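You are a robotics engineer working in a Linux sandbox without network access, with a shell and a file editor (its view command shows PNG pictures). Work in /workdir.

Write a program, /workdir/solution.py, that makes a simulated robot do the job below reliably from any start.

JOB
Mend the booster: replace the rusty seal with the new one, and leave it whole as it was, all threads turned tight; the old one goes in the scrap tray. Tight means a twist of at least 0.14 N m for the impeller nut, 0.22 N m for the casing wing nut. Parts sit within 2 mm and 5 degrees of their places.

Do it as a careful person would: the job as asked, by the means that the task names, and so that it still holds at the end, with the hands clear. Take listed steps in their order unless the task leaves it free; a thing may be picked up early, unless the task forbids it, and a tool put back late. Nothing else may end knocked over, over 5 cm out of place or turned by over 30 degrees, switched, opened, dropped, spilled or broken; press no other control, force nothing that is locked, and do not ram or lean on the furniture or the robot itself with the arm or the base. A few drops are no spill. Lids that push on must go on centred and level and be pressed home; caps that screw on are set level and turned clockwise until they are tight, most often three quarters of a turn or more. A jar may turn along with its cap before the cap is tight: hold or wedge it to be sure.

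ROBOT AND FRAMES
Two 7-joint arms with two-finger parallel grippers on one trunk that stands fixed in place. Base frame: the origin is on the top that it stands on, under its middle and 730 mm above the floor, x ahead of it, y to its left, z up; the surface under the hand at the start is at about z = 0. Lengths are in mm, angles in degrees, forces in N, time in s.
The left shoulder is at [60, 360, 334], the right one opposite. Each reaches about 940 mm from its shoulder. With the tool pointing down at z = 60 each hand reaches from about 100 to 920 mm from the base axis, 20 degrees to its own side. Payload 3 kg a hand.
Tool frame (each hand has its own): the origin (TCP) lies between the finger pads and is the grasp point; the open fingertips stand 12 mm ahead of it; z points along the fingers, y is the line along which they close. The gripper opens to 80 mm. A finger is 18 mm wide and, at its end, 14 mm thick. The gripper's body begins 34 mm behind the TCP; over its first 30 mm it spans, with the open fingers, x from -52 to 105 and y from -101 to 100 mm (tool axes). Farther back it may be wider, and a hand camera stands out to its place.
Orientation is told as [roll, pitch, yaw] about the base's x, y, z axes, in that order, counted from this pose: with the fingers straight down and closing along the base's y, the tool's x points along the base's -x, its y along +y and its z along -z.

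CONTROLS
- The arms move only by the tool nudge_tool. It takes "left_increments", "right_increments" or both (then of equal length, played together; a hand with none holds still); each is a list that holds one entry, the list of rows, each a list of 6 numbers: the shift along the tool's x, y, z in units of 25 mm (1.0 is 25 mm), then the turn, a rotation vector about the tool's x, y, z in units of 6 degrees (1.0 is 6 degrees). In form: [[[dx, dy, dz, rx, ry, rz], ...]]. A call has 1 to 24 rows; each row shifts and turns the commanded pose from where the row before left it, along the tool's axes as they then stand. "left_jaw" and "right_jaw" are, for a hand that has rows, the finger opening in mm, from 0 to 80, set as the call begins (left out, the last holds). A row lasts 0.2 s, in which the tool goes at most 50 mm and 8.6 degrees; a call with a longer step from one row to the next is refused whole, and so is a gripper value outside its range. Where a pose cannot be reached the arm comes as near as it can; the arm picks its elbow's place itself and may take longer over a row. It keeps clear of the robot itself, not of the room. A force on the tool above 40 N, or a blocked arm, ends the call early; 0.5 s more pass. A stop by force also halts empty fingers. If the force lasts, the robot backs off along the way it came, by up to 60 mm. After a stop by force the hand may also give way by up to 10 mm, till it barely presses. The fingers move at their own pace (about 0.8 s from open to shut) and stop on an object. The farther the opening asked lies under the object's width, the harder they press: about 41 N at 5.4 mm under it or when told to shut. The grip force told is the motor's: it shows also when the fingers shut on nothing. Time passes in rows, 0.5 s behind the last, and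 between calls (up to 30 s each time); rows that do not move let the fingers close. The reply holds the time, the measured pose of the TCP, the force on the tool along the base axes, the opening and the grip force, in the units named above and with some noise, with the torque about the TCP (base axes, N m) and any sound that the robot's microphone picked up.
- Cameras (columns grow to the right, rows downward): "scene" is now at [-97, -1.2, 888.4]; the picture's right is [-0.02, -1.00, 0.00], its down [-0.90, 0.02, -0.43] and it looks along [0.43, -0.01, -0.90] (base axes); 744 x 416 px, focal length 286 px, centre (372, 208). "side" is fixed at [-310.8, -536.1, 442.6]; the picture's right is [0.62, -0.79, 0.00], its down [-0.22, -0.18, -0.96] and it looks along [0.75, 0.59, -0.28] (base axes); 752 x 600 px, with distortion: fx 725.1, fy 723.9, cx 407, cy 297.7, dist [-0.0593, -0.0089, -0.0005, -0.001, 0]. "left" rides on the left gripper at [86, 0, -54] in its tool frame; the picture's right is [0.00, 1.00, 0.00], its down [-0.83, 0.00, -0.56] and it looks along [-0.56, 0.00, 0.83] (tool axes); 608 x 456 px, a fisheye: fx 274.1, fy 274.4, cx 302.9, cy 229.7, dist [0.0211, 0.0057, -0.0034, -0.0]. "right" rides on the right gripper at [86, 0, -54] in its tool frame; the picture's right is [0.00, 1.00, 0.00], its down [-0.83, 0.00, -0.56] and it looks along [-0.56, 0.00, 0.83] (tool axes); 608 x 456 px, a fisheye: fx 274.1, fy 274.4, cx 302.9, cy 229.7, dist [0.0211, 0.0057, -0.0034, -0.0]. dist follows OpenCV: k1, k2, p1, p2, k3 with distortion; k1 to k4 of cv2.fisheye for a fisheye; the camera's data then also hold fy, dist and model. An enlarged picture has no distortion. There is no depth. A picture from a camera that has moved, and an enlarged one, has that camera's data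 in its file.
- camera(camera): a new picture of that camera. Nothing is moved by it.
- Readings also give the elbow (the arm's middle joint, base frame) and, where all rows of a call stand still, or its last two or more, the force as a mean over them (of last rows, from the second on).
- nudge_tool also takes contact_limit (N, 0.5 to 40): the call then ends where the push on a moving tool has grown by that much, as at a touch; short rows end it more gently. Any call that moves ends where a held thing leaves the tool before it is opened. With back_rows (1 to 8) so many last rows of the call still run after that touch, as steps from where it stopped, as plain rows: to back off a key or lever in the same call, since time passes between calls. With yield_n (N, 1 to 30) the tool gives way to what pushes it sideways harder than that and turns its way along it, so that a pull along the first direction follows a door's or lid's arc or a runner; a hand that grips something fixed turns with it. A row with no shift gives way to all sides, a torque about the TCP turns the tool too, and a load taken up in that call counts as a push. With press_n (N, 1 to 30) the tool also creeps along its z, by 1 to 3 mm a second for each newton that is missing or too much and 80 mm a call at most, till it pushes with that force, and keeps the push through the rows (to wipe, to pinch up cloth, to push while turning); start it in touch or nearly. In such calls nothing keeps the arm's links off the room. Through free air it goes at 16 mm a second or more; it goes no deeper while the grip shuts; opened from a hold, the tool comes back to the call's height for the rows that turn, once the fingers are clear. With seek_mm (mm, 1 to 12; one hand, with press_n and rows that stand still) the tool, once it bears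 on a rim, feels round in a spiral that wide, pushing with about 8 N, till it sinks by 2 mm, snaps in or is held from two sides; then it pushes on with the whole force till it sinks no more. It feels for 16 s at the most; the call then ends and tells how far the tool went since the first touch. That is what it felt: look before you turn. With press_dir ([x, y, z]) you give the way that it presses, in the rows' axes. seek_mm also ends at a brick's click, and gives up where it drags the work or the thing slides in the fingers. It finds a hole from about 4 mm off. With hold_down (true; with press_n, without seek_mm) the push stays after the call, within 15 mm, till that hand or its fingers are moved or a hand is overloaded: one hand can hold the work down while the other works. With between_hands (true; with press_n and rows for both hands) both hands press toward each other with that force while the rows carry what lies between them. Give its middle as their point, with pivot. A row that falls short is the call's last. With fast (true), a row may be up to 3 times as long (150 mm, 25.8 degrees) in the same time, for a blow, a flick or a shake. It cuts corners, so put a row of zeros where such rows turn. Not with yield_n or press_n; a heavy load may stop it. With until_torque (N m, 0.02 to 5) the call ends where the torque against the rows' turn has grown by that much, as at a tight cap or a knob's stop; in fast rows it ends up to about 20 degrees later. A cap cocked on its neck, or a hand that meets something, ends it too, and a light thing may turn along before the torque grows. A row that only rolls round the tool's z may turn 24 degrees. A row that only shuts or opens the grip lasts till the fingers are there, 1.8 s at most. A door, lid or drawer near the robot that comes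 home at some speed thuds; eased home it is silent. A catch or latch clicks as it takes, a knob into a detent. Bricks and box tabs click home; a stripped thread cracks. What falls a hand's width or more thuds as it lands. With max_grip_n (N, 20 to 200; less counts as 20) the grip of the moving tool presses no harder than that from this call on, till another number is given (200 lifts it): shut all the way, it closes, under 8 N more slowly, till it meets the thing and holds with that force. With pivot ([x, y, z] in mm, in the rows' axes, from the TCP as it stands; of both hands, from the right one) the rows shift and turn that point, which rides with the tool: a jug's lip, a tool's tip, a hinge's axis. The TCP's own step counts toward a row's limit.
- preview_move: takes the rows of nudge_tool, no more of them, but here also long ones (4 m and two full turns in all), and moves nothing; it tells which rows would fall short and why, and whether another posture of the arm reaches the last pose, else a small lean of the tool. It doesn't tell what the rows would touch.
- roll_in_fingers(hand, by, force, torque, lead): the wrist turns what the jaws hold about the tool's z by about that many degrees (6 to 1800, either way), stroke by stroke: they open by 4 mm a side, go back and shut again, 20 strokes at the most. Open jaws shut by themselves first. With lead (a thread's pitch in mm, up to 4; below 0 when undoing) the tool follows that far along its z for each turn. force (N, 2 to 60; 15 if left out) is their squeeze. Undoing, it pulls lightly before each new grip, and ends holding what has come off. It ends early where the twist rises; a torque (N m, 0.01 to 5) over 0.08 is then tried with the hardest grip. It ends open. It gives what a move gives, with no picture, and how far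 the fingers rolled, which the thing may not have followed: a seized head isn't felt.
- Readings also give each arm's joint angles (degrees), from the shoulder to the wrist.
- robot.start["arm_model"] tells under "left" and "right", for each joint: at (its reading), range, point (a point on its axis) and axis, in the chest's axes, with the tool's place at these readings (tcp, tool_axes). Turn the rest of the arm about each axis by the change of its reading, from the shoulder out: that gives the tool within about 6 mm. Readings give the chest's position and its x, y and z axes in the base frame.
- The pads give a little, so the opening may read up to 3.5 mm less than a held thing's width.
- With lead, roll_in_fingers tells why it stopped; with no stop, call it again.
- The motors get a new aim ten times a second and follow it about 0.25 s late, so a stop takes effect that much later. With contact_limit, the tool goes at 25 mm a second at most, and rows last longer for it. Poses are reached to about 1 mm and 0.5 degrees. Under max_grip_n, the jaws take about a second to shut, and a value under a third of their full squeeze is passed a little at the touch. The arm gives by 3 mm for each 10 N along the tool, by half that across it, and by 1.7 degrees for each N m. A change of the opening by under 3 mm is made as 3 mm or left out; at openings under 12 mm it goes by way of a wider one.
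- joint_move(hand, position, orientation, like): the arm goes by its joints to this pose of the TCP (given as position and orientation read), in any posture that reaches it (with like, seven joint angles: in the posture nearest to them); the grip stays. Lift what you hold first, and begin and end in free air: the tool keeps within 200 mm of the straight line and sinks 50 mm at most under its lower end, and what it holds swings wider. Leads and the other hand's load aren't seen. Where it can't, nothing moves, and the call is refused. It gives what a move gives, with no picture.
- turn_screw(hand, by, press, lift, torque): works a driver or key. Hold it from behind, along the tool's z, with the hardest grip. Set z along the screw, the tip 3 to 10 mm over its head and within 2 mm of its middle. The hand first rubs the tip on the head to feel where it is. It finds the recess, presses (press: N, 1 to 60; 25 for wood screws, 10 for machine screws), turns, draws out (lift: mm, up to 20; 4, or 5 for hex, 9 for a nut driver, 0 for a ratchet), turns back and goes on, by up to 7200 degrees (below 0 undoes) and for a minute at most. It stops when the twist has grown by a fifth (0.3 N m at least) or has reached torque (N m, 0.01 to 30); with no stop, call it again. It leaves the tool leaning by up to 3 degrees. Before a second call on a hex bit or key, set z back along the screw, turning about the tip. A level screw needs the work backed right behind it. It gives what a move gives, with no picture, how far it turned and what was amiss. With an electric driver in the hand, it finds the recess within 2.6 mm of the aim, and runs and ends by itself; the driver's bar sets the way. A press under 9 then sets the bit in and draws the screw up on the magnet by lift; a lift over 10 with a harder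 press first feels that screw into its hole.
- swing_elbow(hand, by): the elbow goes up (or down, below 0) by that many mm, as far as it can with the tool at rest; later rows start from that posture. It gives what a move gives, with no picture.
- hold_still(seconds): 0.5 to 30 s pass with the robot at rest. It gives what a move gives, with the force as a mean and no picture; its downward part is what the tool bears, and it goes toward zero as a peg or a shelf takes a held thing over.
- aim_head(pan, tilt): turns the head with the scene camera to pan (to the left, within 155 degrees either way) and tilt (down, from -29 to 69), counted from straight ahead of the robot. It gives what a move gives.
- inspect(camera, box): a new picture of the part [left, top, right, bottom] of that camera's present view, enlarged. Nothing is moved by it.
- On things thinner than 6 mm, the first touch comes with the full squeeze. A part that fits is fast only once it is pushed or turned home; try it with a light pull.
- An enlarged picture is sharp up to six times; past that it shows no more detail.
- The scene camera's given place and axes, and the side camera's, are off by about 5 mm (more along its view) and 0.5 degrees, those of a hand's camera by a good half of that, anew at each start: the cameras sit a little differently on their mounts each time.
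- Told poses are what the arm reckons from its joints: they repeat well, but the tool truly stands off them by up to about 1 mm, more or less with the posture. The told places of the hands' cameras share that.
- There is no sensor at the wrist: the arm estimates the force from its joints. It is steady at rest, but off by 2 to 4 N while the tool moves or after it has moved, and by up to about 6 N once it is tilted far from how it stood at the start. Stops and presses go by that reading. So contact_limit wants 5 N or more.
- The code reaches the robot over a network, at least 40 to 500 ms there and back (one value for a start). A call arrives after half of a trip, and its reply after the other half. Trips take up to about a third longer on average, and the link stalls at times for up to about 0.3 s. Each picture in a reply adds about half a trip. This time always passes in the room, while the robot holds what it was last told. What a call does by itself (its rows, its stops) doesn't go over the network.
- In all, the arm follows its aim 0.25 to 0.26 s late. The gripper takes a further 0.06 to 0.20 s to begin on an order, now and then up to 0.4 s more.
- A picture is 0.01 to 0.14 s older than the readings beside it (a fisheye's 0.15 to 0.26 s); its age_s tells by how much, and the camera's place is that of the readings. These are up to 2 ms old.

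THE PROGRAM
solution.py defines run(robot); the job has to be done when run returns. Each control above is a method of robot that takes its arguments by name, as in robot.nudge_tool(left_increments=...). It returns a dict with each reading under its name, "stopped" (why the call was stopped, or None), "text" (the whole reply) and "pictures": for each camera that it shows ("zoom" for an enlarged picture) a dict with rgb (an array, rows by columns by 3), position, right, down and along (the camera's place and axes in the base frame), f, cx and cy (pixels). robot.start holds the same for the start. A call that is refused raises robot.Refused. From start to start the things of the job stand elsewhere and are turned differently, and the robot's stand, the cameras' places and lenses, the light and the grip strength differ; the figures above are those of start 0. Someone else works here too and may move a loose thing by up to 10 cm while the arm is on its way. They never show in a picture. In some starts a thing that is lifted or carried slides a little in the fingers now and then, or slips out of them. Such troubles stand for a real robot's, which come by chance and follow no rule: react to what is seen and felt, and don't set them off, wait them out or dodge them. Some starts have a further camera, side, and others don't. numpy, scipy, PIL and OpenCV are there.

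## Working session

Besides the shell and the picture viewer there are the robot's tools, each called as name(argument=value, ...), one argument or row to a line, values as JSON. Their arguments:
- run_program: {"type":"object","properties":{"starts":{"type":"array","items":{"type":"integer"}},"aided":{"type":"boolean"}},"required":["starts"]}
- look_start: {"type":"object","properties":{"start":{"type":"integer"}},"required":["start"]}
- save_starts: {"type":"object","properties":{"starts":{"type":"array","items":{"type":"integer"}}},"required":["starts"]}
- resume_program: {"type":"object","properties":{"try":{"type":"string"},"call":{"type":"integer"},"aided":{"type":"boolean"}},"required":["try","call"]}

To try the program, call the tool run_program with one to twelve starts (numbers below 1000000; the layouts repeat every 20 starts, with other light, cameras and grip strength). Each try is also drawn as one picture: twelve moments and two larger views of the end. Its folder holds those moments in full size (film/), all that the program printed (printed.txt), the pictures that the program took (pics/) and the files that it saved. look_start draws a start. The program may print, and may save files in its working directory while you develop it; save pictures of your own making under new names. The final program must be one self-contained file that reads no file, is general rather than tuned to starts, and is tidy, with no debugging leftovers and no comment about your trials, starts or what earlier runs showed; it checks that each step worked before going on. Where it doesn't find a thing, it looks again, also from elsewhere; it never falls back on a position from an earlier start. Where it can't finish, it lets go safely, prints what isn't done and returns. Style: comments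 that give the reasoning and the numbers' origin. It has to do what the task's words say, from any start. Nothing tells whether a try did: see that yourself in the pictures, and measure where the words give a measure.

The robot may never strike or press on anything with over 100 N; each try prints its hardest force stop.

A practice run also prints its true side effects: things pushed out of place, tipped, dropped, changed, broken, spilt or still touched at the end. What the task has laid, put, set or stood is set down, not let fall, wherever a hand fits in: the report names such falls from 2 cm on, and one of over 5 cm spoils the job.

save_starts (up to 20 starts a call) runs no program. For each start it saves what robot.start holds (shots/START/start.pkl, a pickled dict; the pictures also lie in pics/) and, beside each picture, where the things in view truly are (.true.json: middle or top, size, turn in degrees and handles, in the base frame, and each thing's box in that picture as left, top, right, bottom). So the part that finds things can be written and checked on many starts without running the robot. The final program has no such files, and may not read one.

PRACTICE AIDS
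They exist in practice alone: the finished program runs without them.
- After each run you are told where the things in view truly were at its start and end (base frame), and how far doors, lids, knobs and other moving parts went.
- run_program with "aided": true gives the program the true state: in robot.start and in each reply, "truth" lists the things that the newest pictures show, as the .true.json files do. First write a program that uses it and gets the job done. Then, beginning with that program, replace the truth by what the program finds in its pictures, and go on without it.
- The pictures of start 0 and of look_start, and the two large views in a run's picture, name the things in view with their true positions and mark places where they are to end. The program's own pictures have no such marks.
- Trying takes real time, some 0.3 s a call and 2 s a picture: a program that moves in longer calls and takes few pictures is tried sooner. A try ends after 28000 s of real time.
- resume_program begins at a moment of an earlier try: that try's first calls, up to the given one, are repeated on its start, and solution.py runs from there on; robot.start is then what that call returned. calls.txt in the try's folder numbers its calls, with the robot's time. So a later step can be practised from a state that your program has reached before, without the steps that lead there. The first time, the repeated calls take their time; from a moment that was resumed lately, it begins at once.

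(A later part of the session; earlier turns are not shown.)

```bash
cd /workdir; cat src/30_vision.py src/40_parts.py
```

```text
# ------------------------------------------------------------------ pictures

BENCH = np.array([330.0, 0.0, 0.0])  # middle of the area that both arms can work in


class View:
    """A picture with its camera.

    `error` is the camera's shift and turn in its own axes, `wood` the bench's tint in that camera.
    """

    def __init__(self, picture, error=np.zeros(6), wood=None):
        self.picture, self.wood = picture, wood
        self.rgb = np.asarray(picture['rgb'], np.float32)
        self.tensors, self.paints = {}, {}
        self.correct(error)

    def correct(self, error):
        told = np.array([self.picture[key] for key in ('right', 'down', 'along')], float).T
        self.place = np.array(self.picture['position'], float) + told @ error[:3]
        self.axes = told @ Rotation.from_rotvec(error[3:], degrees=True).as_matrix()

    def project(self, points):
        x, y, z = np.moveaxis((np.asarray(points, float) - self.place) @ self.axes, -1, 0)
        lens = self.picture
        if lens.get('model') == 'fisheye':
            off = np.maximum(np.hypot(x, y), 1e-9)
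            angle = np.arctan2(off, z)
            scale = angle * np.polyval([*lens['dist'][::-1], 1.0], angle ** 2) / off
        else:
            scale = 1 / np.maximum(z, 1e-3)
        return np.stack([lens['cx'] + lens['f'] * x * scale,
                         lens['cy'] + lens.get('fy', lens['f']) * y * scale], -1)

    def scale(self, point):
        """Pixels per mm at a point."""
        ends = self.project([point, point + self.axes[:, 0]])
        return float(np.linalg.norm(ends[1] - ends[0]))

    def edges(self, blur):
        """Colour structure tensor, scaled so that a step of n grey levels gives n squared."""
        blur = round(max(blur, 0.8), 1)
        if blur not in self.tensors:
            soft = cv2.GaussianBlur(self.rgb, (0, 0), blur)
            gain = math.sqrt(2 * math.pi * (blur ** 2 + 1)) / 8  # Sobel's weights add up to 8
            dx, dy = (cv2.Sobel(soft, cv2.CV_32F, i, 1 - i) * gain for i in (1, 0))
            self.tensors[blur] = np.dstack([(dx * dx).mean(2), (dx * dy).mean(2), (dy * dy).mean(2)])
        return self.tensors[blur]

    def contrast(self, pixels, normals, blur):
        """Edge strength across and along the given normals."""
        xx, xy, yy = np.moveaxis(sample(self.edges(blur), pixels), -1, 0)
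        nx, ny = normals[..., 0], normals[..., 1]
        across = np.maximum(xx * nx * nx + 2 * xy * nx * ny + yy * ny * ny, 0)
        return np.sqrt(across), np.sqrt(np.maximum(xx + yy - across, 0))

    def tints(self):
        """log(R/B), log(R/G) and log brightness: shade changes only the last."""
        logs = np.log(cv2.GaussianBlur(self.rgb, (0, 0), 0.7) + 8)
        return np.dstack([logs[..., 0] - logs[..., 2], logs[..., 0] - logs[..., 1], logs.mean(2)])

    def learn_wood(self):
        """Take the wood's tint from a wide view, in which most of the bench is bare."""
        pixels = self.project(BENCH + grid(330, 10))
        pixels = pixels[((pixels > 0) & (pixels < self.rgb.shape[1::-1])).all(1)]
        tints = sample(self.tints(), pixels[None])[0]
        self.wood = np.median(tints[tints[:, 0] > np.percentile(tints[:, 0], 40)], axis=0)

    def paint(self, colour):
        """A map from 0 to 1 of one colour, judged against the wood so that the cast drops out."""
        if not self.paints:
            warm, ruddy, light = np.moveaxis(self.tints() - self.wood, -1, 0)

            def ramp(values, start, end):
                return np.clip((values - start) / (end - start), 0, 1)

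            # Against wood, log(R/B) is -1.4 on the pump, -0.35 on grey and white and +0.6 on brass;
            # log(R/G) is +0.9 on the tray.
            blue, red = ramp(warm, -0.7, -1.1), ramp(ruddy, 0.35, 0.65)
            grey = ramp(warm, -0.1, -0.25) * (1 - blue)
            brass = ramp(warm, 0.2, 0.45) * (1 - red)
            self.paints = {'blue': blue, 'red': red, 'grey': grey, 'brass': brass,
                           'white': grey * ramp(light, 0.1, 0.35), 'steel': grey * ramp(light, -0.9, -0.4),
                           'rust': red + brass,
                           'wood': (1 - blue) * (1 - red) * (1 - grey) * (1 - brass)}
        return self.paints[colour]

    def outline(self, strokes):
        """Middles and normals in the picture of short 3-D strokes [..., 2, 3]."""
        ends = self.project(strokes)
        run = ends[..., 1, :] - ends[..., 0, :]
        run /= np.maximum(np.linalg.norm(run, axis=-1, keepdims=True), 1e-9)
        return ends.mean(-2), run[..., ::-1] * [1, -1]


def sample(image, pixels):
    pixels = np.clip(pixels, -9, 9999).astype(np.float32)
    return cv2.remap(image, pixels[..., 0], pixels[..., 1], cv2.INTER_LINEAR)


def circle(radius, z, centre=(0.0, 0.0), count=None, arc=(0, 360)):
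    """A level circle, or an arc of it, as short strokes."""
    count = count or int(min(16 + 2 * radius, 56) * (arc[1] - arc[0]) / 360)
    angles = np.radians(arc[0] + (np.arange(count)[:, None] + [0.45, 0.55]) * (arc[1] - arc[0]) / count)
    return np.stack([centre[0] + radius * np.cos(angles), centre[1] + radius * np.sin(angles),
                     np.full(angles.shape, float(z))], -1)


def line(start, end, count):
    shares = (np.arange(count)[:, None, None] + np.array([0.45, 0.55])[:, None]) / count
    return np.array(start, float) + shares * (np.array(end, float) - start)


def polygon(corners, count):
    return np.concatenate([line(corners[i - 1], corner, count) for i, corner in enumerate(corners)])


def rectangle(half_x, half_y, z, count):
    return polygon([(half_x, half_y, z), (-half_x, half_y, z), (-half_x, -half_y, z),
                    (half_x, -half_y, z)], count)


def attitude(where):
    """Axes of a part at [x, y, z, yaw, tilt about base x, tilt about base y]."""
    return Rotation.from_rotvec([where[4], where[5], 0.0], degrees=True).as_matrix() @ spin(where[3])


def lying(foot, axes):
    """The `where` of a part with these axes."""
    slope = math.degrees(math.acos(np.clip(axes[2, 2], -1, 1)))
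    tilt = slope * spin(bearing((0, 0), axes[:, 2]))[:2, 1]
    return np.array([*foot, bearing((0, 0), attitude([0, 0, 0, 0, *tilt]).T @ axes[:, 0]), *tilt])


def placed(strokes, where):
    return strokes @ attitude(where).T + where[:3]


def match(view, strokes, reach, blur=1.0):
    """For each stroke the nearest edge within `reach` pixels: its place, normal and weight."""
    middles, normals = view.outline(strokes)
    steps = np.arange(-reach - 0.5, reach + 0.6, 0.5)
    pixels = middles[:, None] + steps[:, None] * normals[:, None]
    across, along = view.contrast(pixels, normals[:, None], blur)
    before, here, after = across[:, :-2], across[:, 1:-1], across[:, 2:]
    # An edge peaks across the stroke and runs within 27 degrees of it; under 5 levels it is grain.
    peak = (here >= before) & (here > after) & (here > 5) & (here > 2 * along[:, 1:-1])
    merit = peak * here / (here + 15) * np.exp(-0.5 * (steps[1:-1] / reach) ** 2)
    rows, best = np.arange(len(merit)), merit.argmax(1)
    a, b, c = before[rows, best], here[rows, best], after[rows, best]
    shift = steps[1:-1][best] + 0.25 * (a - c) / np.minimum(a - 2 * b + c, -1e-6) * peak[rows, best]
    return middles + shift[:, None] * normals, normals, peak[rows, best] * b / (b + 15)


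def misfit(view, strokes, matched):
    found, normals, weights = matched
    return weights * ((view.project(strokes.mean(1)) - found) * normals).sum(1)


def refine(outlines, where, freedom):
    """Pull outlines, given as (view, strokes), onto the pictures' edges.

    Each row of `freedom` is a change of `where` that is to be expected. Returns the pose and the
    share of the outlines that lies on an edge.
    """
    def matches(there, reach, pixels):
        return [match(view, placed(strokes, there), max(reach * view.scale(where[:3]), pixels))
                for view, strokes in outlines]

    def misfits(trial):
        return np.concatenate([misfit(view, placed(strokes, where + trial @ freedom), edges)
                               for (view, strokes), edges in zip(outlines, matched)] + [0.5 * trial])

    amounts = np.zeros(len(freedom))
    for reach in (1.2, 0.8, 0.5, 0.35):  # mm
        matched = matches(where + amounts @ freedom, reach, 1.5)
        amounts = least_squares(misfits, amounts, loss='soft_l1', f_scale=0.5, max_nfev=12).x
    best = where + amounts @ freedom
    return best, float(np.concatenate([weights > 0 for _, _, weights in matches(best, 0.3, 1.0)]).mean())


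def agreement(view, strokes, shifts, blur):
    """How well an outline lies on the picture's edges when moved by each shift; `blur` is in mm."""
    middles, normals = strokes.mean(1), view.outline(strokes)[1]
    scores = []
    for some in np.array_split(shifts, 1 + len(shifts) // 4000):
        across, along = view.contrast(view.project(middles + some[:, None]), normals, blur * view.scale(middles.mean(0)))
        scores.append((across / (across + 20) - 0.7 * along / (along + 20)).mean(1))
    return np.concatenate(scores)


def search(view, strokes, starts, shifts, blur):
    """The best score of an outline at any start pose moved by any shift, and that pose."""
    scores = np.array([agreement(view, placed(strokes, where), shifts, blur) for where in starts])
    start, shift = np.unravel_index(scores.argmax(), scores.shape)
    return scores.max(), starts[start] + np.append(shifts[shift], [0, 0, 0])


def probe(view, patches, yaws, places):
    """Coarse search by colour. `patches` holds (strokes, colour map) pairs that should agree.

    Returns the product of the patches' mean values at the best place, and that pose.
    """
    best = (-1.0, None)
    for yaw in yaws:
        scores = np.ones(len(places))
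        for strokes, image in patches:
            points = strokes.mean(1) @ spin(yaw).T
            scores *= np.concatenate([sample(image, view.project(points + part[:, None])).mean(1)
                                      for part in np.array_split(places, 1 + len(places) // 8000)])
        if scores.max() > best[0]:
            best = (float(scores.max()), np.array([*places[scores.argmax()], yaw, 0, 0]))
    return best


def grid(reach, step):
    """Level shifts that fill a disc."""
    ticks = np.arange(-math.floor(reach / step), math.floor(reach / step) + 1) * step
    x, y = np.meshgrid(ticks, ticks)
    return np.stack([x, y, 0 * x], -1)[np.hypot(x, y) <= reach]


def calibrate(views, strokes, where):
    """The hand camera's mounting error and a fixed part's pose, from views all round that part."""
    def unpack(values):
        for view in views:
            view.correct(values[:6])
        return where + [values[6], values[7], 0, values[8], 0, 0]

    expected = np.array([3, 3, 5, 0.3, 0.3, 0.3, 9, 9, 9])  # the mount's stated tolerance
    values = np.zeros(9)
    for reach in (12.0, 2.0, 0.0, 0.0):
        here = unpack(values)
        matches = []
        for view in views:
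            # At first the views disagree by millimetres, so each finds the part on its own.
            own = here
            if reach:
                own = search(view, strokes, [here], grid(reach, 0.5), 0.5)[1]
                own = refine([(view, strokes)], own, np.diag([1, 1, 2, 1, 0, 0])[:4])[0]
            matches.append(match(view, placed(strokes, own), max(0.4 * view.scale(here[:3]), 1.5)))

        def misfits(trial):
            outline = placed(strokes, unpack(trial))
            return np.concatenate([trial / expected]
                                  + [misfit(v, outline, m) for v, m in zip(views, matches)])

        values = least_squares(misfits, values, loss='soft_l1', f_scale=0.5, max_nfev=25).x
    shares = [(m[2] > 0).mean() for m in matches]
    return values[:6], unpack(values), shares


class HandCamera:
    """The camera on a hand, with what has been learnt about it."""

    def __init__(self, robot, arm):
        self.robot, self.arm = robot, arm
        self.lens = robot.start['pictures'][arm.side]
        self.mount = {key: arm.axes.T @ self.lens[key] for key in ('right', 'down', 'along')}
        self.offset = arm.axes.T @ (self.lens['position'] - arm.position)
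        self.error, self.wood = np.zeros(6), None

    def learn_wood(self):
        view = View(self.robot.camera(camera=self.arm.side)['pictures'][self.arm.side])
        view.learn_wood()
        self.wood = view.wood

    def look(self, point, radius):
        """An enlarged picture of what lies within `radius` of a point."""
        now = {key: self.arm.axes @ axis for key, axis in self.mount.items()}
        now['position'] = self.arm.position + self.arm.axes @ self.offset
        whole = View({**self.lens, **now}, self.error, self.wood)
        return enlarge(self.robot, self.arm.side, whole, point, radius, self.error)


def enlarge(robot, camera, whole, point, radius, error=np.zeros(6)):
    size = np.array(whole.rgb.shape[1::-1], float)
    half = min(whole.picture['f'] * radius / np.linalg.norm(point[:3] - whole.place), size[1] / 2)
    middle = np.clip(whole.project(point[:3]), half, size - half)
    reply = robot.inspect(camera=camera, box=np.append(middle - half, middle + half).tolist())
    return View(reply['pictures']['zoom'], error, whole.wood)


# ------------------------------------------------------------------ the parts
# An outline is given the camera's bearing, because only the near half of a foot shows.

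STUD = 58.0  # from the shaft to each stud, along the pump's y
STUD_TOP, SHAFT_TOP = 135.0, 128.7


def near_arc(radius, z, facing):
    return circle(radius, z, arc=(facing - 60, facing + 60))


def seal_outline(facing):
    return np.concatenate([circle(13.8, 16), circle(6.4, 15.7), near_arc(14, 0.6, facing)])


def spacer_outline(facing):
    return np.concatenate([circle(10.8, 9), circle(7, 9), circle(6.2, 8.4), near_arc(11, 0.6, facing)])


def impeller_outline(facing):
    return np.concatenate([circle(28.9, 9.6), circle(17.05, 9.6), circle(10, 11.7), circle(5.35, 11.6),
                           near_arc(29, 0.5, facing)])


def hex_outline(facing):
    corners = np.array([spin(angle) @ [10.97, 0, 0] for angle in range(0, 360, 60)])  # 19 across flats
    strokes = [polygon(corners + [0, 0, 13], 6), circle(4.2, 13)]
    for i, corner in enumerate(corners):
        if abs(wrap(60 * i - 30 - facing)) < 61:
            strokes.append(line(corners[i - 1], corner, 5))
    return np.concatenate(strokes)


def wing_outline(facing):
    strokes = [circle(3.4, 8.5), near_arc(8, 0, facing)]
    for turn in (0, 180):
        half = [circle(8, 7.7, arc=(25, 155)), circle(6.8, 9, arc=(25, 155))]
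        for side in (-2, 2):
            half += [line((8, side, 14), (13, side, 19), 4), line((13, side, 19), (17, side, 19), 4)]
        strokes.append(np.concatenate(half) @ spin(turn).T)
    return np.concatenate(strokes)


def casing_top():
    """The inlet pipe's rim and the shoulder of the body."""
    return np.concatenate([circle(14.25, 68.3), circle(18, 68), circle(36.9, 45.15), circle(39.9, 41.75)])


def casing_outline(facing):
    strokes = [casing_top()]
    for side in (-1, 1):
        lug, outward = (0, side * STUD), 90 * side
        strokes += [circle(3.5, 45, lug), circle(9.5, 45, lug, arc=(outward - 110, outward + 110))]
    return np.concatenate(strokes)


def closed_pump():
    """The casing and the hubs of both wing nuts, whichever way their wings stand."""
    hubs = [circle(radius, z, (0, side)) for side in (-STUD, STUD)
            for radius, z in ((3.4, 135.5), (6.8, 136), (8, 134.7))]
    return np.concatenate([casing_top() + [0, 0, 82]] + hubs)


# A part that has fallen may lie anyhow, so it also has a body: strokes along its edges, each followed
# by the normals of the two faces that meet there.

def prism(corners, rise):
    corners, rise = np.array(corners, float), np.array(rise, float)
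    lasts, up = np.roll(corners, 1, 0), rise / np.linalg.norm(rise)
    sides = np.cross(corners - lasts, up)
    sides *= np.sign(sides[0] @ (corners[0] - corners.mean(0))) / np.linalg.norm(sides, axis=1)[:, None]
    edges = []
    for last, corner, side, beyond in zip(lasts, corners, sides, np.roll(sides, -1, 0)):
        for start, end, face in ((last, corner, -up), (last + rise, corner + rise, up),
                                 (corner, corner + rise, beyond)):
            strokes = line(start, end, math.ceil(np.linalg.norm(end - start) / 3))
            edges += [(*stroke, side, face) for stroke in strokes]
    return np.array(edges)


def drum(radius, low, high, count=None):
    count = count or int(2.2 * radius + 4)
    return prism([spin(360 * i / count) @ [radius, 0, low] for i in range(count)], (0, 0, high - low))


def ring(radius, z, facing):
    """A circle drawn on a body: on its top (facing 1), under its foot (-1) or round its side (0)."""
    return np.array([(*stroke, (0, 0, facing) if facing else stroke.mean(0) * [1, 1, 0] / radius, (0, 0, 0))
                     for stroke in circle(radius, z, count=int(2 * radius + 4))])


def visible(body, toward):
    """The strokes of a body that show from that side: sharp edges, and the flanks of what is round."""
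    facing = body[:, 2:] @ toward > 0
    sharp = (body[:, 2] * body[:, 3]).sum(1) < 0.8
    return body[np.where(sharp, facing.any(1), facing[:, 0] != facing[:, 1]), :2]


WING = [(8, 3.1), (11, 4.3), (17.8, 11.3), (18.4, 16.2), (15.6, 19.3), (11.9, 17.8), (6.4, 9.5)]
WING_BODY = [drum(8, 0.2, 7.9), ring(3.4, 8.5, 1), ring(6.8, 9, 1), ring(4.2, 0, -1),
             *(prism([(side * x, -2, z) for x, z in WING], (0, 4, 0)) for side in (-1, 1))]
CASING_BODY = [drum(18.7, 45.2, 68), ring(14.25, 68.3, 1), ring(36.9, 45.15, 1), ring(39.9, 41.75, 1)]
HEX_BODY = [drum(10.97, 0, 13, 6), ring(4.2, 13, 1), ring(4.2, 0, -1)]
IMPELLER_BODY = [drum(29, 0.2, 9.6), ring(17.05, 9.6, 1), ring(10, 11.7, 1), ring(5.35, 11.6, 1),
                 ring(5.35, 0.2, -1)]
SPACER_BODY = [drum(10.9, 0.2, 8.8), ring(6.3, 8.6, 1), ring(6.3, 0.4, -1)]
SEAL_BODY = [drum(13.9, 0.2, 15.8), ring(14, 3.5, 0), ring(14, 12.7, 0), ring(6.4, 15.7, 1), ring(6.4, 0.3, -1)]


@dataclass(eq=False)
class Part:
    name: str
    outline: Callable
    body: list
    radius: float  # of its footprint
    height: float
    seat: float  # height of its foot on the pump
    grip: float  # of the TCP over its foot; on the bench the fingertips need 12.4 of that
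    width: float  # what the opening reads with it in the fingers
    jaw: float  # the opening with which the fingers pass it
    proof: float  # share of its body's edges that shows it lying somewhere; lookalikes stay under that
    colours: tuple = ('grey', 'steel')  # the second one shows on the pump's black plate
    reversible: bool = False  # either end may be up
    period: float = 0.0  # the hand's yaw for a grip recurs at this angle; 0 if it is round
    side: float = 0.0  # of its seat, along the pump's y
    pitch: float = 0.0
    tight: float = 0.0  # the twist asked for
    guided: float = 2.0  # from this far over its seat, it can be let go and pushed home
    where: np.ndarray = None  # None while it is in the hand or not yet found
    fallen: bool = False  # it has slipped and hasn't been seen standing since
    home: np.ndarray = None  # the hand's pose for setting it aside
    pickup: np.ndarray = None  # and the one for taking it from where it lay at first


def wing_nut(name, side):
    """It is held by the hub, with its wings between the fingers; open, they pass round the wings."""
    return Part(name, wing_outline, WING_BODY, radius=19, height=19.5, seat=127, grip=14.5, width=14.7,
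                jaw=39, proof=0.5, period=180, side=side, pitch=1.0, tight=0.22)


LEFT_NUT, RIGHT_NUT = wing_nut('left wing nut', STUD), wing_nut('right wing nut', -STUD)
CASING = Part('casing', casing_outline, CASING_BODY, radius=69, height=68, seat=82, grip=62, width=37.6,
              jaw=54, proof=0.5, colours=('blue',), period=180)
HEX_NUT = Part('impeller nut', hex_outline, HEX_BODY, radius=11, height=13, seat=119, grip=14.5, width=18.3,
               jaw=30, proof=0.63, reversible=True, period=60, pitch=1.25, tight=0.14)
IMPELLER = Part('impeller', impeller_outline, IMPELLER_BODY, radius=29, height=12, seat=107, grip=14.5,
                width=57.4, jaw=74, proof=0.6, colours=('brass',))
SPACER = Part('spacer', spacer_outline, SPACER_BODY, radius=11, height=9, seat=98, grip=14, width=21, jaw=34,
              proof=0.75, reversible=True)
# On the shaft a seal can't be gripped lower than 20: the camera's bracket would meet a stud.
OLD_SEAL = Part('rusty seal', seal_outline, SEAL_BODY, radius=14, height=16, seat=82, grip=20, width=26.8,
                jaw=35, proof=0.53, colours=('rust',), reversible=True)
NEW_SEAL = Part('new seal', seal_outline, SEAL_BODY, radius=14, height=16, seat=82, grip=15, width=26.8,
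                jaw=42, proof=0.53, guided=28)

STACK = [LEFT_NUT, RIGHT_NUT, CASING, HEX_NUT, IMPELLER, SPACER]  # in the order in which they come off
PARTS = STACK + [OLD_SEAL, NEW_SEAL]


def outline_at(view, part, where):
    return part.outline(bearing(where, view.place) - where[3])


def tint(view, colour, strokes, where):
    return float(sample(view.paint(colour), view.project(placed(strokes, where))).mean())


def fit(view, part, guess, shifts, step, turn):
    """Find an upright part at one of the shifts, `step` apart, and within `turn` degrees of a guess.

    Returns its pose and the share of its outline that lies on edges.
    """
    yaw_step = math.degrees(max(1.5 * step, 1.5) / part.radius)  # the rim moves by 1.5 steps
    turns = math.ceil(min(turn, part.period / 2) / yaw_step)
    ranked = []
    for yaw in guess[3] + yaw_step * np.arange(-turns, turns + 1):
        start = upright(guess, guess[2], yaw)
        ranked.append(search(view, outline_at(view, part, start), [start], shifts, 0.8 * step))
    best = max(ranked, key=lambda entry: entry[0])[1]
    # From one view, height and distance can't be told apart, so only one of them is left free.
    leeway = [0.15, 0.15, 2] if shifts[:, 2].any() else [2, 2, 0]
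    where, share = refine([(view, outline_at(view, part, best))], best,
                          np.diag([*leeway, 5 if part.period else 0, 0, 0])[:4])
    if part is CASING:  # only the outlet's brass ring tells its front from its back
        front, back = (tint(view, 'brass', line((x, -10, 44), (x, 10, 44), 6), where) for x in (-58, 58))
        where[3] += 180 if back > front + 0.2 else 0
    if part is NEW_SEAL and tint(view, 'rust', circle(11, 16), where) > 0.4:  # that is the old one
        share = 0.0
    return where, share


def blobs(views, part, places):
    """The places, as (score, place), at which all views show a patch of the part's colour and size."""
    size, scores = min(part.radius, 12 if part.radius < 20 else 35), np.ones(len(places))
    for view in views:
        blur = size * view.scale(places.mean(0))
        patches = np.max([cv2.GaussianBlur(paint, (0, 0), 0.5 * blur) - cv2.GaussianBlur(paint, (0, 0), 1.5 * blur)
                          for paint in map(view.paint, part.colours)], axis=0)
        scores = np.minimum(scores, sample(patches, view.project(places)[None])[0])
    while scores.max() > 0.12:  # a part in plain view scores 0.3 to 0.6
        best = scores.argmax()
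        yield scores[best], places[best]
        scores[np.linalg.norm(places[:, :2] - places[best, :2], axis=1) < size + 4] = 0


def attitudes(part):
    """The ways in which a part can lie, so close that its rim moves by 4.5 from one to the next."""
    step = math.degrees(4.5 / min(part.radius, 40))
    steepest, period = (50, 0) if part is CASING else (180, part.period)  # of the casing, only the round top
    for tilt in np.linspace(0, steepest, math.ceil(steepest / step) + 1):
        count = math.ceil(360 * math.sin(math.radians(tilt)) / step) or 1
        for heading, yaw in itertools.product(np.arange(count) * 360 / count, np.arange(0, period or 1, step)):
            yield attitude([0, 0, 0, yaw, *spin(heading)[:2, 0] * tilt])


def fit_fallen(views, part, guess, reach):
    """Find a part in any attitude, with its middle within `reach` of a guess.

    Returns its pose and, for the worse view, the share of its outline that lies on edges.
    """
    body = np.concatenate(part.body) - np.outer([1, 1, 0, 0], [0, 0, part.height / 2])

    def outlines(axes):
        return [(view, visible(body @ axes.T, view.place - guess)) for view in views]

    def shift(axes, middle, step):
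        shifts = np.concatenate([grid(6 * step, step) + [0, 0, 2 * step * i] for i in range(-3, 4)])
        scores = sum(agreement(view, strokes[::2] + middle, shifts, 0.6 * step) for view, strokes in outlines(axes))
        return scores.max(), axes, middle + shifts[scores.argmax()]

    def polish(axes, middle):
        middle = shift(axes, middle, reach / 18)[2]
        for _ in range(2):
            where = refine(outlines(axes), upright(middle, middle[2]), np.diag([2, 2, 2, 8, 8, 8]))[0]
            middle, axes = where[:3], attitude(where) @ axes
        # The views disagree by up to a millimetre, so each gets its own leeway.
        share = min(refine([outline], upright(middle, middle[2]), np.eye(6)[:3])[1] for outline in outlines(axes))
        return (share - 0.3) * len(outlines(axes)[0][1]) ** 0.5, share, axes, middle  # more edges count for more

    ranked = sorted((shift(axes, guess, reach / 6) for axes in attitudes(part)), key=lambda entry: -entry[0])
    _, share, axes, middle = max((polish(*entry[1:]) for entry in ranked[:16]), key=lambda entry: entry[0])
    if part is NEW_SEAL:  # its foot is the black end
        top, foot = (sum(sample(view.tints()[..., 2], view.project(middle + strokes)).mean()
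                         for view in views for strokes in [visible(ring(13.9, z, 0) @ axes.T, view.place - middle)])
                     for z in (6.5, -6.5))
        upside_down = foot > top
    else:
        upside_down = part.reversible and axes[2, 2] < 0
    axes = axes * [1, -1, -1] if upside_down else axes
    return lying(middle - axes[:, 2] * part.height / 2, axes), share
```

```bash
cd /workdir; cat src/50_coarse.py src/60_bench.py
```

```text
# ------------------------------------------------------------------ the big things

def leaflet_rim(margin):
    """The leaflet's face, 420 x 306 mm, leaning back 30 degrees; its origin is the middle of its foot."""
    slope = np.array([0.5, 0.0, 0.866])
    low, high, side = -margin * slope, (306 + margin) * slope, np.array([0, 210.0 + margin, 0])
    return polygon([low - side, low + side, high + side, high - side], 9)


def spot_pump(view):
    blue = view.paint('blue')
    patches = [(circle(32, 114), blue), (circle(18, 124), blue), (circle(52, 114), 1 - 0.7 * blue)]
    return probe(view, patches, [0], BENCH + grid(380, 5))


def spot_leaflet(view):
    white = view.paint('white')
    patches = [(leaflet_rim(-12), white), (leaflet_rim(-70), white), (leaflet_rim(20), 1 - white)]
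    where = probe(view, patches, range(-60, 61, 6), BENCH + grid(380, 15))[1]
    patches = [(leaflet_rim(-4), white), (leaflet_rim(6), 1 - white)]
    return probe(view, patches, where[3] + np.arange(-6, 7), where[:3] + grid(30, 2))


def spot_tray(view, around=BENCH, reach=380):
    """A red patch of about its size first, then its rim, which is 4.5 wide round a floor of 100 x 80."""
    red = view.paint('red')
    patches = [(rectangle(50, 40, 15, 6), red), (rectangle(25, 20, 4, 2), red),
               (rectangle(64, 54, 15, 6), 1 - 0.8 * red)]
    where = probe(view, patches, range(0, 180, 15), around + grid(reach, 8))[1]
    patches = [(rectangle(52.5, 42.5, 25, 12), red), (rectangle(58, 48, 25, 12), 1 - 0.8 * red)]
    return probe(view, patches, where[3] + np.arange(-30, 31, 2), where[:3] + grid(14, 1))


def spot_seal(view):
    """Only a first guess: a grey dot of its size with wood all round."""
    return probe(view, [(circle(9, 12), view.paint('grey')), (circle(23, 8), view.paint('wood'))],
                 [0], BENCH + grid(380, 3))


def spot_walls(view):
    """The x and y at which the bench ends, ahead and on the left: where no 50 mm of wood are seen."""
    x, y = np.meshgrid(np.arange(100, 1000, 5.0), np.arange(-500, 1000, 5.0))
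    wood = sample(view.paint('wood'), view.project(np.dstack([x, y, 0 * x]))) > 0.5
    wood = cv2.morphologyEx(wood.astype(np.uint8), cv2.MORPH_OPEN, np.ones((10, 10), np.uint8)) > 0
    return np.array([x[wood].max(), y[wood].max()])

# ------------------------------------------------------------------ keeping clear

MARGIN = 6.0  # between the hand and anything that it isn't meant to touch
ROOMY = 12.0  # the same where there is a choice of place


def hand_boxes(opening, load=None):
    """The hand as boxes [middle, half size] in tool axes, as measured in pictures and by touch."""
    half = opening / 2
    boxes = [[(0, 0, 2), (9.5, half + 14.5, 10.4)],  # fingers
             [(0, 0, -21), (11, half + 27, 13)],  # their shanks
             [(0, 0, -95), (27, 103, 61)],  # body
             [(27, 0, -67), (81, 17, 26)],  # camera and its bracket
             [(0, 0, -175), (46, 46, 90)]]  # flange and last joint
    if load:
        boxes.append([(0, 0, load.grip - load.height / 2), (load.radius, load.radius, load.height / 2)])
    return np.array(boxes)


def balls(strokes, radius):
    points = strokes.mean(1)
    return np.column_stack([points, np.full(len(points), radius)])


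def moved(cloud, where):
    return np.column_stack([placed(cloud[:, :3], where), cloud[:, 3]])


def motor_cloud():
    """Base plate, motor, terminal box, lugs, studs and shaft, as balls [x, y, z, radius]."""
    cloud = [balls(rectangle(58, 66, 4, 16), 6), balls(line((0, 0, 82), (0, 0, SHAFT_TOP - 6), 6), 6)]
    cloud += [balls(circle(37, z, count=24), 10) for z in (15, 30, 45, 60, 75)]
    cloud += [balls(rectangle(9, 20, z, 5) + [54, 0, 0], 5) for z in (30, 45, 60)]
    for side in (-STUD, STUD):
        cloud += [balls(line((0, 0.7 * side, 72), (0, 1.1 * side, 72), 3), 11),
                  balls(line((0, side, 80), (0, side, STUD_TOP), 10), 4)]
    return np.concatenate(cloud)


def part_cloud(part):
    if part is CASING:
        return np.concatenate([balls(circle(31, z, count=20), 10) for z in (10, 35)] + [
            balls(circle(11, 60, count=8), 9), balls(line((0, -65, 37), (0, 65, 37), 10), 11),
            balls(line((-30, 0, 29), (-55, 0, 29), 3), 17)])
    return np.concatenate([balls(circle(part.radius - 4, z, count=12), 4) for z in (4, part.height - 4)])


def leaflet_cloud():
    """Its face and the prop behind; the balls' size covers the head camera's error as well."""
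    return np.concatenate([balls(line((x, -210, z), (x, 210, z), 28), 14) for z in range(0, 266, 15)
                           for x in (0.577 * z, 193 - 0.15 * z)])


def wall_cloud(ahead, left):
    """Balls so large that they are flat, set 25 nearer for the head camera's error."""
    return np.array([[ahead + 1e5, 0, 0, 1e5 + 25], [0, left + 1e5, 0, 1e5 + 25]])


def robot_cloud(shoulder):
    """The left arm's base and the head's post, on the slim side: the robot has the last word on them."""
    x, y = shoulder * [1, -1]
    return np.concatenate([balls(line((x, y, 0), (x, y, 420), 14), 95),
                           balls(line((0, 0, 0), (0, 0, 120), 10), 16)])


class Bench:
    """What stands where, and how near the hand would come to it."""

    def __init__(self, shoulder):
        self.shoulder = shoulder
        self.pump = self.tray = self.leaflet = self.walls = None
        self.barred = []  # poses that the arm failed to get to

    def cloud(self, *ignored, homes=False):
        """Everything but these parts; with `homes`, also the others as they will stand when set aside."""
        clouds = [robot_cloud(self.shoulder), wall_cloud(*self.walls), moved(motor_cloud(), self.pump),
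                  moved(leaflet_cloud(), self.leaflet)]
        clouds += [moved(balls(rectangle(52.5, 42.5, z, 18), 3.5), self.tray) for z in (10, 22.5)]
        for part in PARTS:
            if part not in ignored and part.where is not None:
                clouds.append(moved(part_cloud(part), part.where))
            if part not in ignored and homes and part.home is not None:
                clouds.append(moved(part_cloud(part), upright(part.home, 0, part.home[3])))
        return np.concatenate(clouds)

    def seat(self, part):
        return upright(self.pump[:3] + spin(self.pump[3]) @ [0, part.side, 0], part.seat, self.pump[3])

    def vacant(self, places, part):
        """Those of the places at which nothing else is known to be."""
        others = [[*other.where[:2], other.where[2] + other.height / 2, min(other.radius, 30)]
                  for other in PARTS if other is not part and other.where is not None]
        for *middle, radius in [*self.cloud(part), *others, [*self.pump[:3], 52]]:
            places = places[np.linalg.norm(places - middle, axis=1) > radius + 1]
        return places

    def holds(self, point):
        """True for the part of the bench that belongs to this job; other work lies farther off."""
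        return point[0] > 40 and (point[:2] < self.walls).all() and gap(point, self.pump) < 490

    def bars(self, there):
        return any(gap(aloft(there), aloft(failed)) < 20 and np.abs(there[3:] - failed[3:]).max() < 20
                   for failed in self.barred)

    def clearance(self, poses, boxes, cloud):
        """The least distance between the hand and anything else over these poses, up to 30."""
        least = 30.0
        for there in poses:
            axes = tool_axes(*there[3:])
            near = cloud[np.linalg.norm(cloud[:, :3] - backed(there, 110)[:3], axis=1) - cloud[:, 3] < 260]
            outside = np.abs(((near[:, :3] - there[:3]) @ axes)[:, None] - boxes[:, 0]) - boxes[:, 1]
            distances = np.linalg.norm(np.maximum(outside, 0), axis=2).min(1)
            # The wrist's bend lies 88 toward the shoulder and reaches 135 to each side.
            for side in (-65, 0, 65):
                bend = there[:3] - WRIST * axes[:, 2] + spin(bearing(there, self.shoulder)) @ [88, side, 0]
                distances = np.minimum(distances, np.linalg.norm(near[:, :3] - bend, axis=1) - 78)
            least = (distances - near[:, 3]).min(initial=least)
        return least

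    def free_spots(self, part):
        """Places in reach with room for a part, the handiest first; none beside the head's post."""
        cloud = self.cloud(part, homes=True)
        spots = [spot for spot in BENCH + grid(600, 15)
                 if self.holds(spot) and spot[0] > 120 and FOLDED + 15 < gap(spot, self.shoulder) < REACH
                 and (np.linalg.norm(cloud[:, :2] - spot[:2], axis=1) - cloud[:, 3]).min() > part.radius + 20]
        handy = self.shoulder + [360, 100]
        return sorted(spots, key=lambda spot: gap(spot, self.pump) + 1.5 * gap(spot, handy))

    def hinders(self, part, home):
        """True if the part, set aside like that, would be in the hand's way to another."""
        body = moved(part_cloud(part), upright(home, 0, home[3]))
        return any(self.clearance([there], hand_boxes(other.jaw, other), body) < ROOMY
                   for other in PARTS if other is not part
                   for there in (other.home, other.pickup) if there is not None and gap(there, home) < 220)
```

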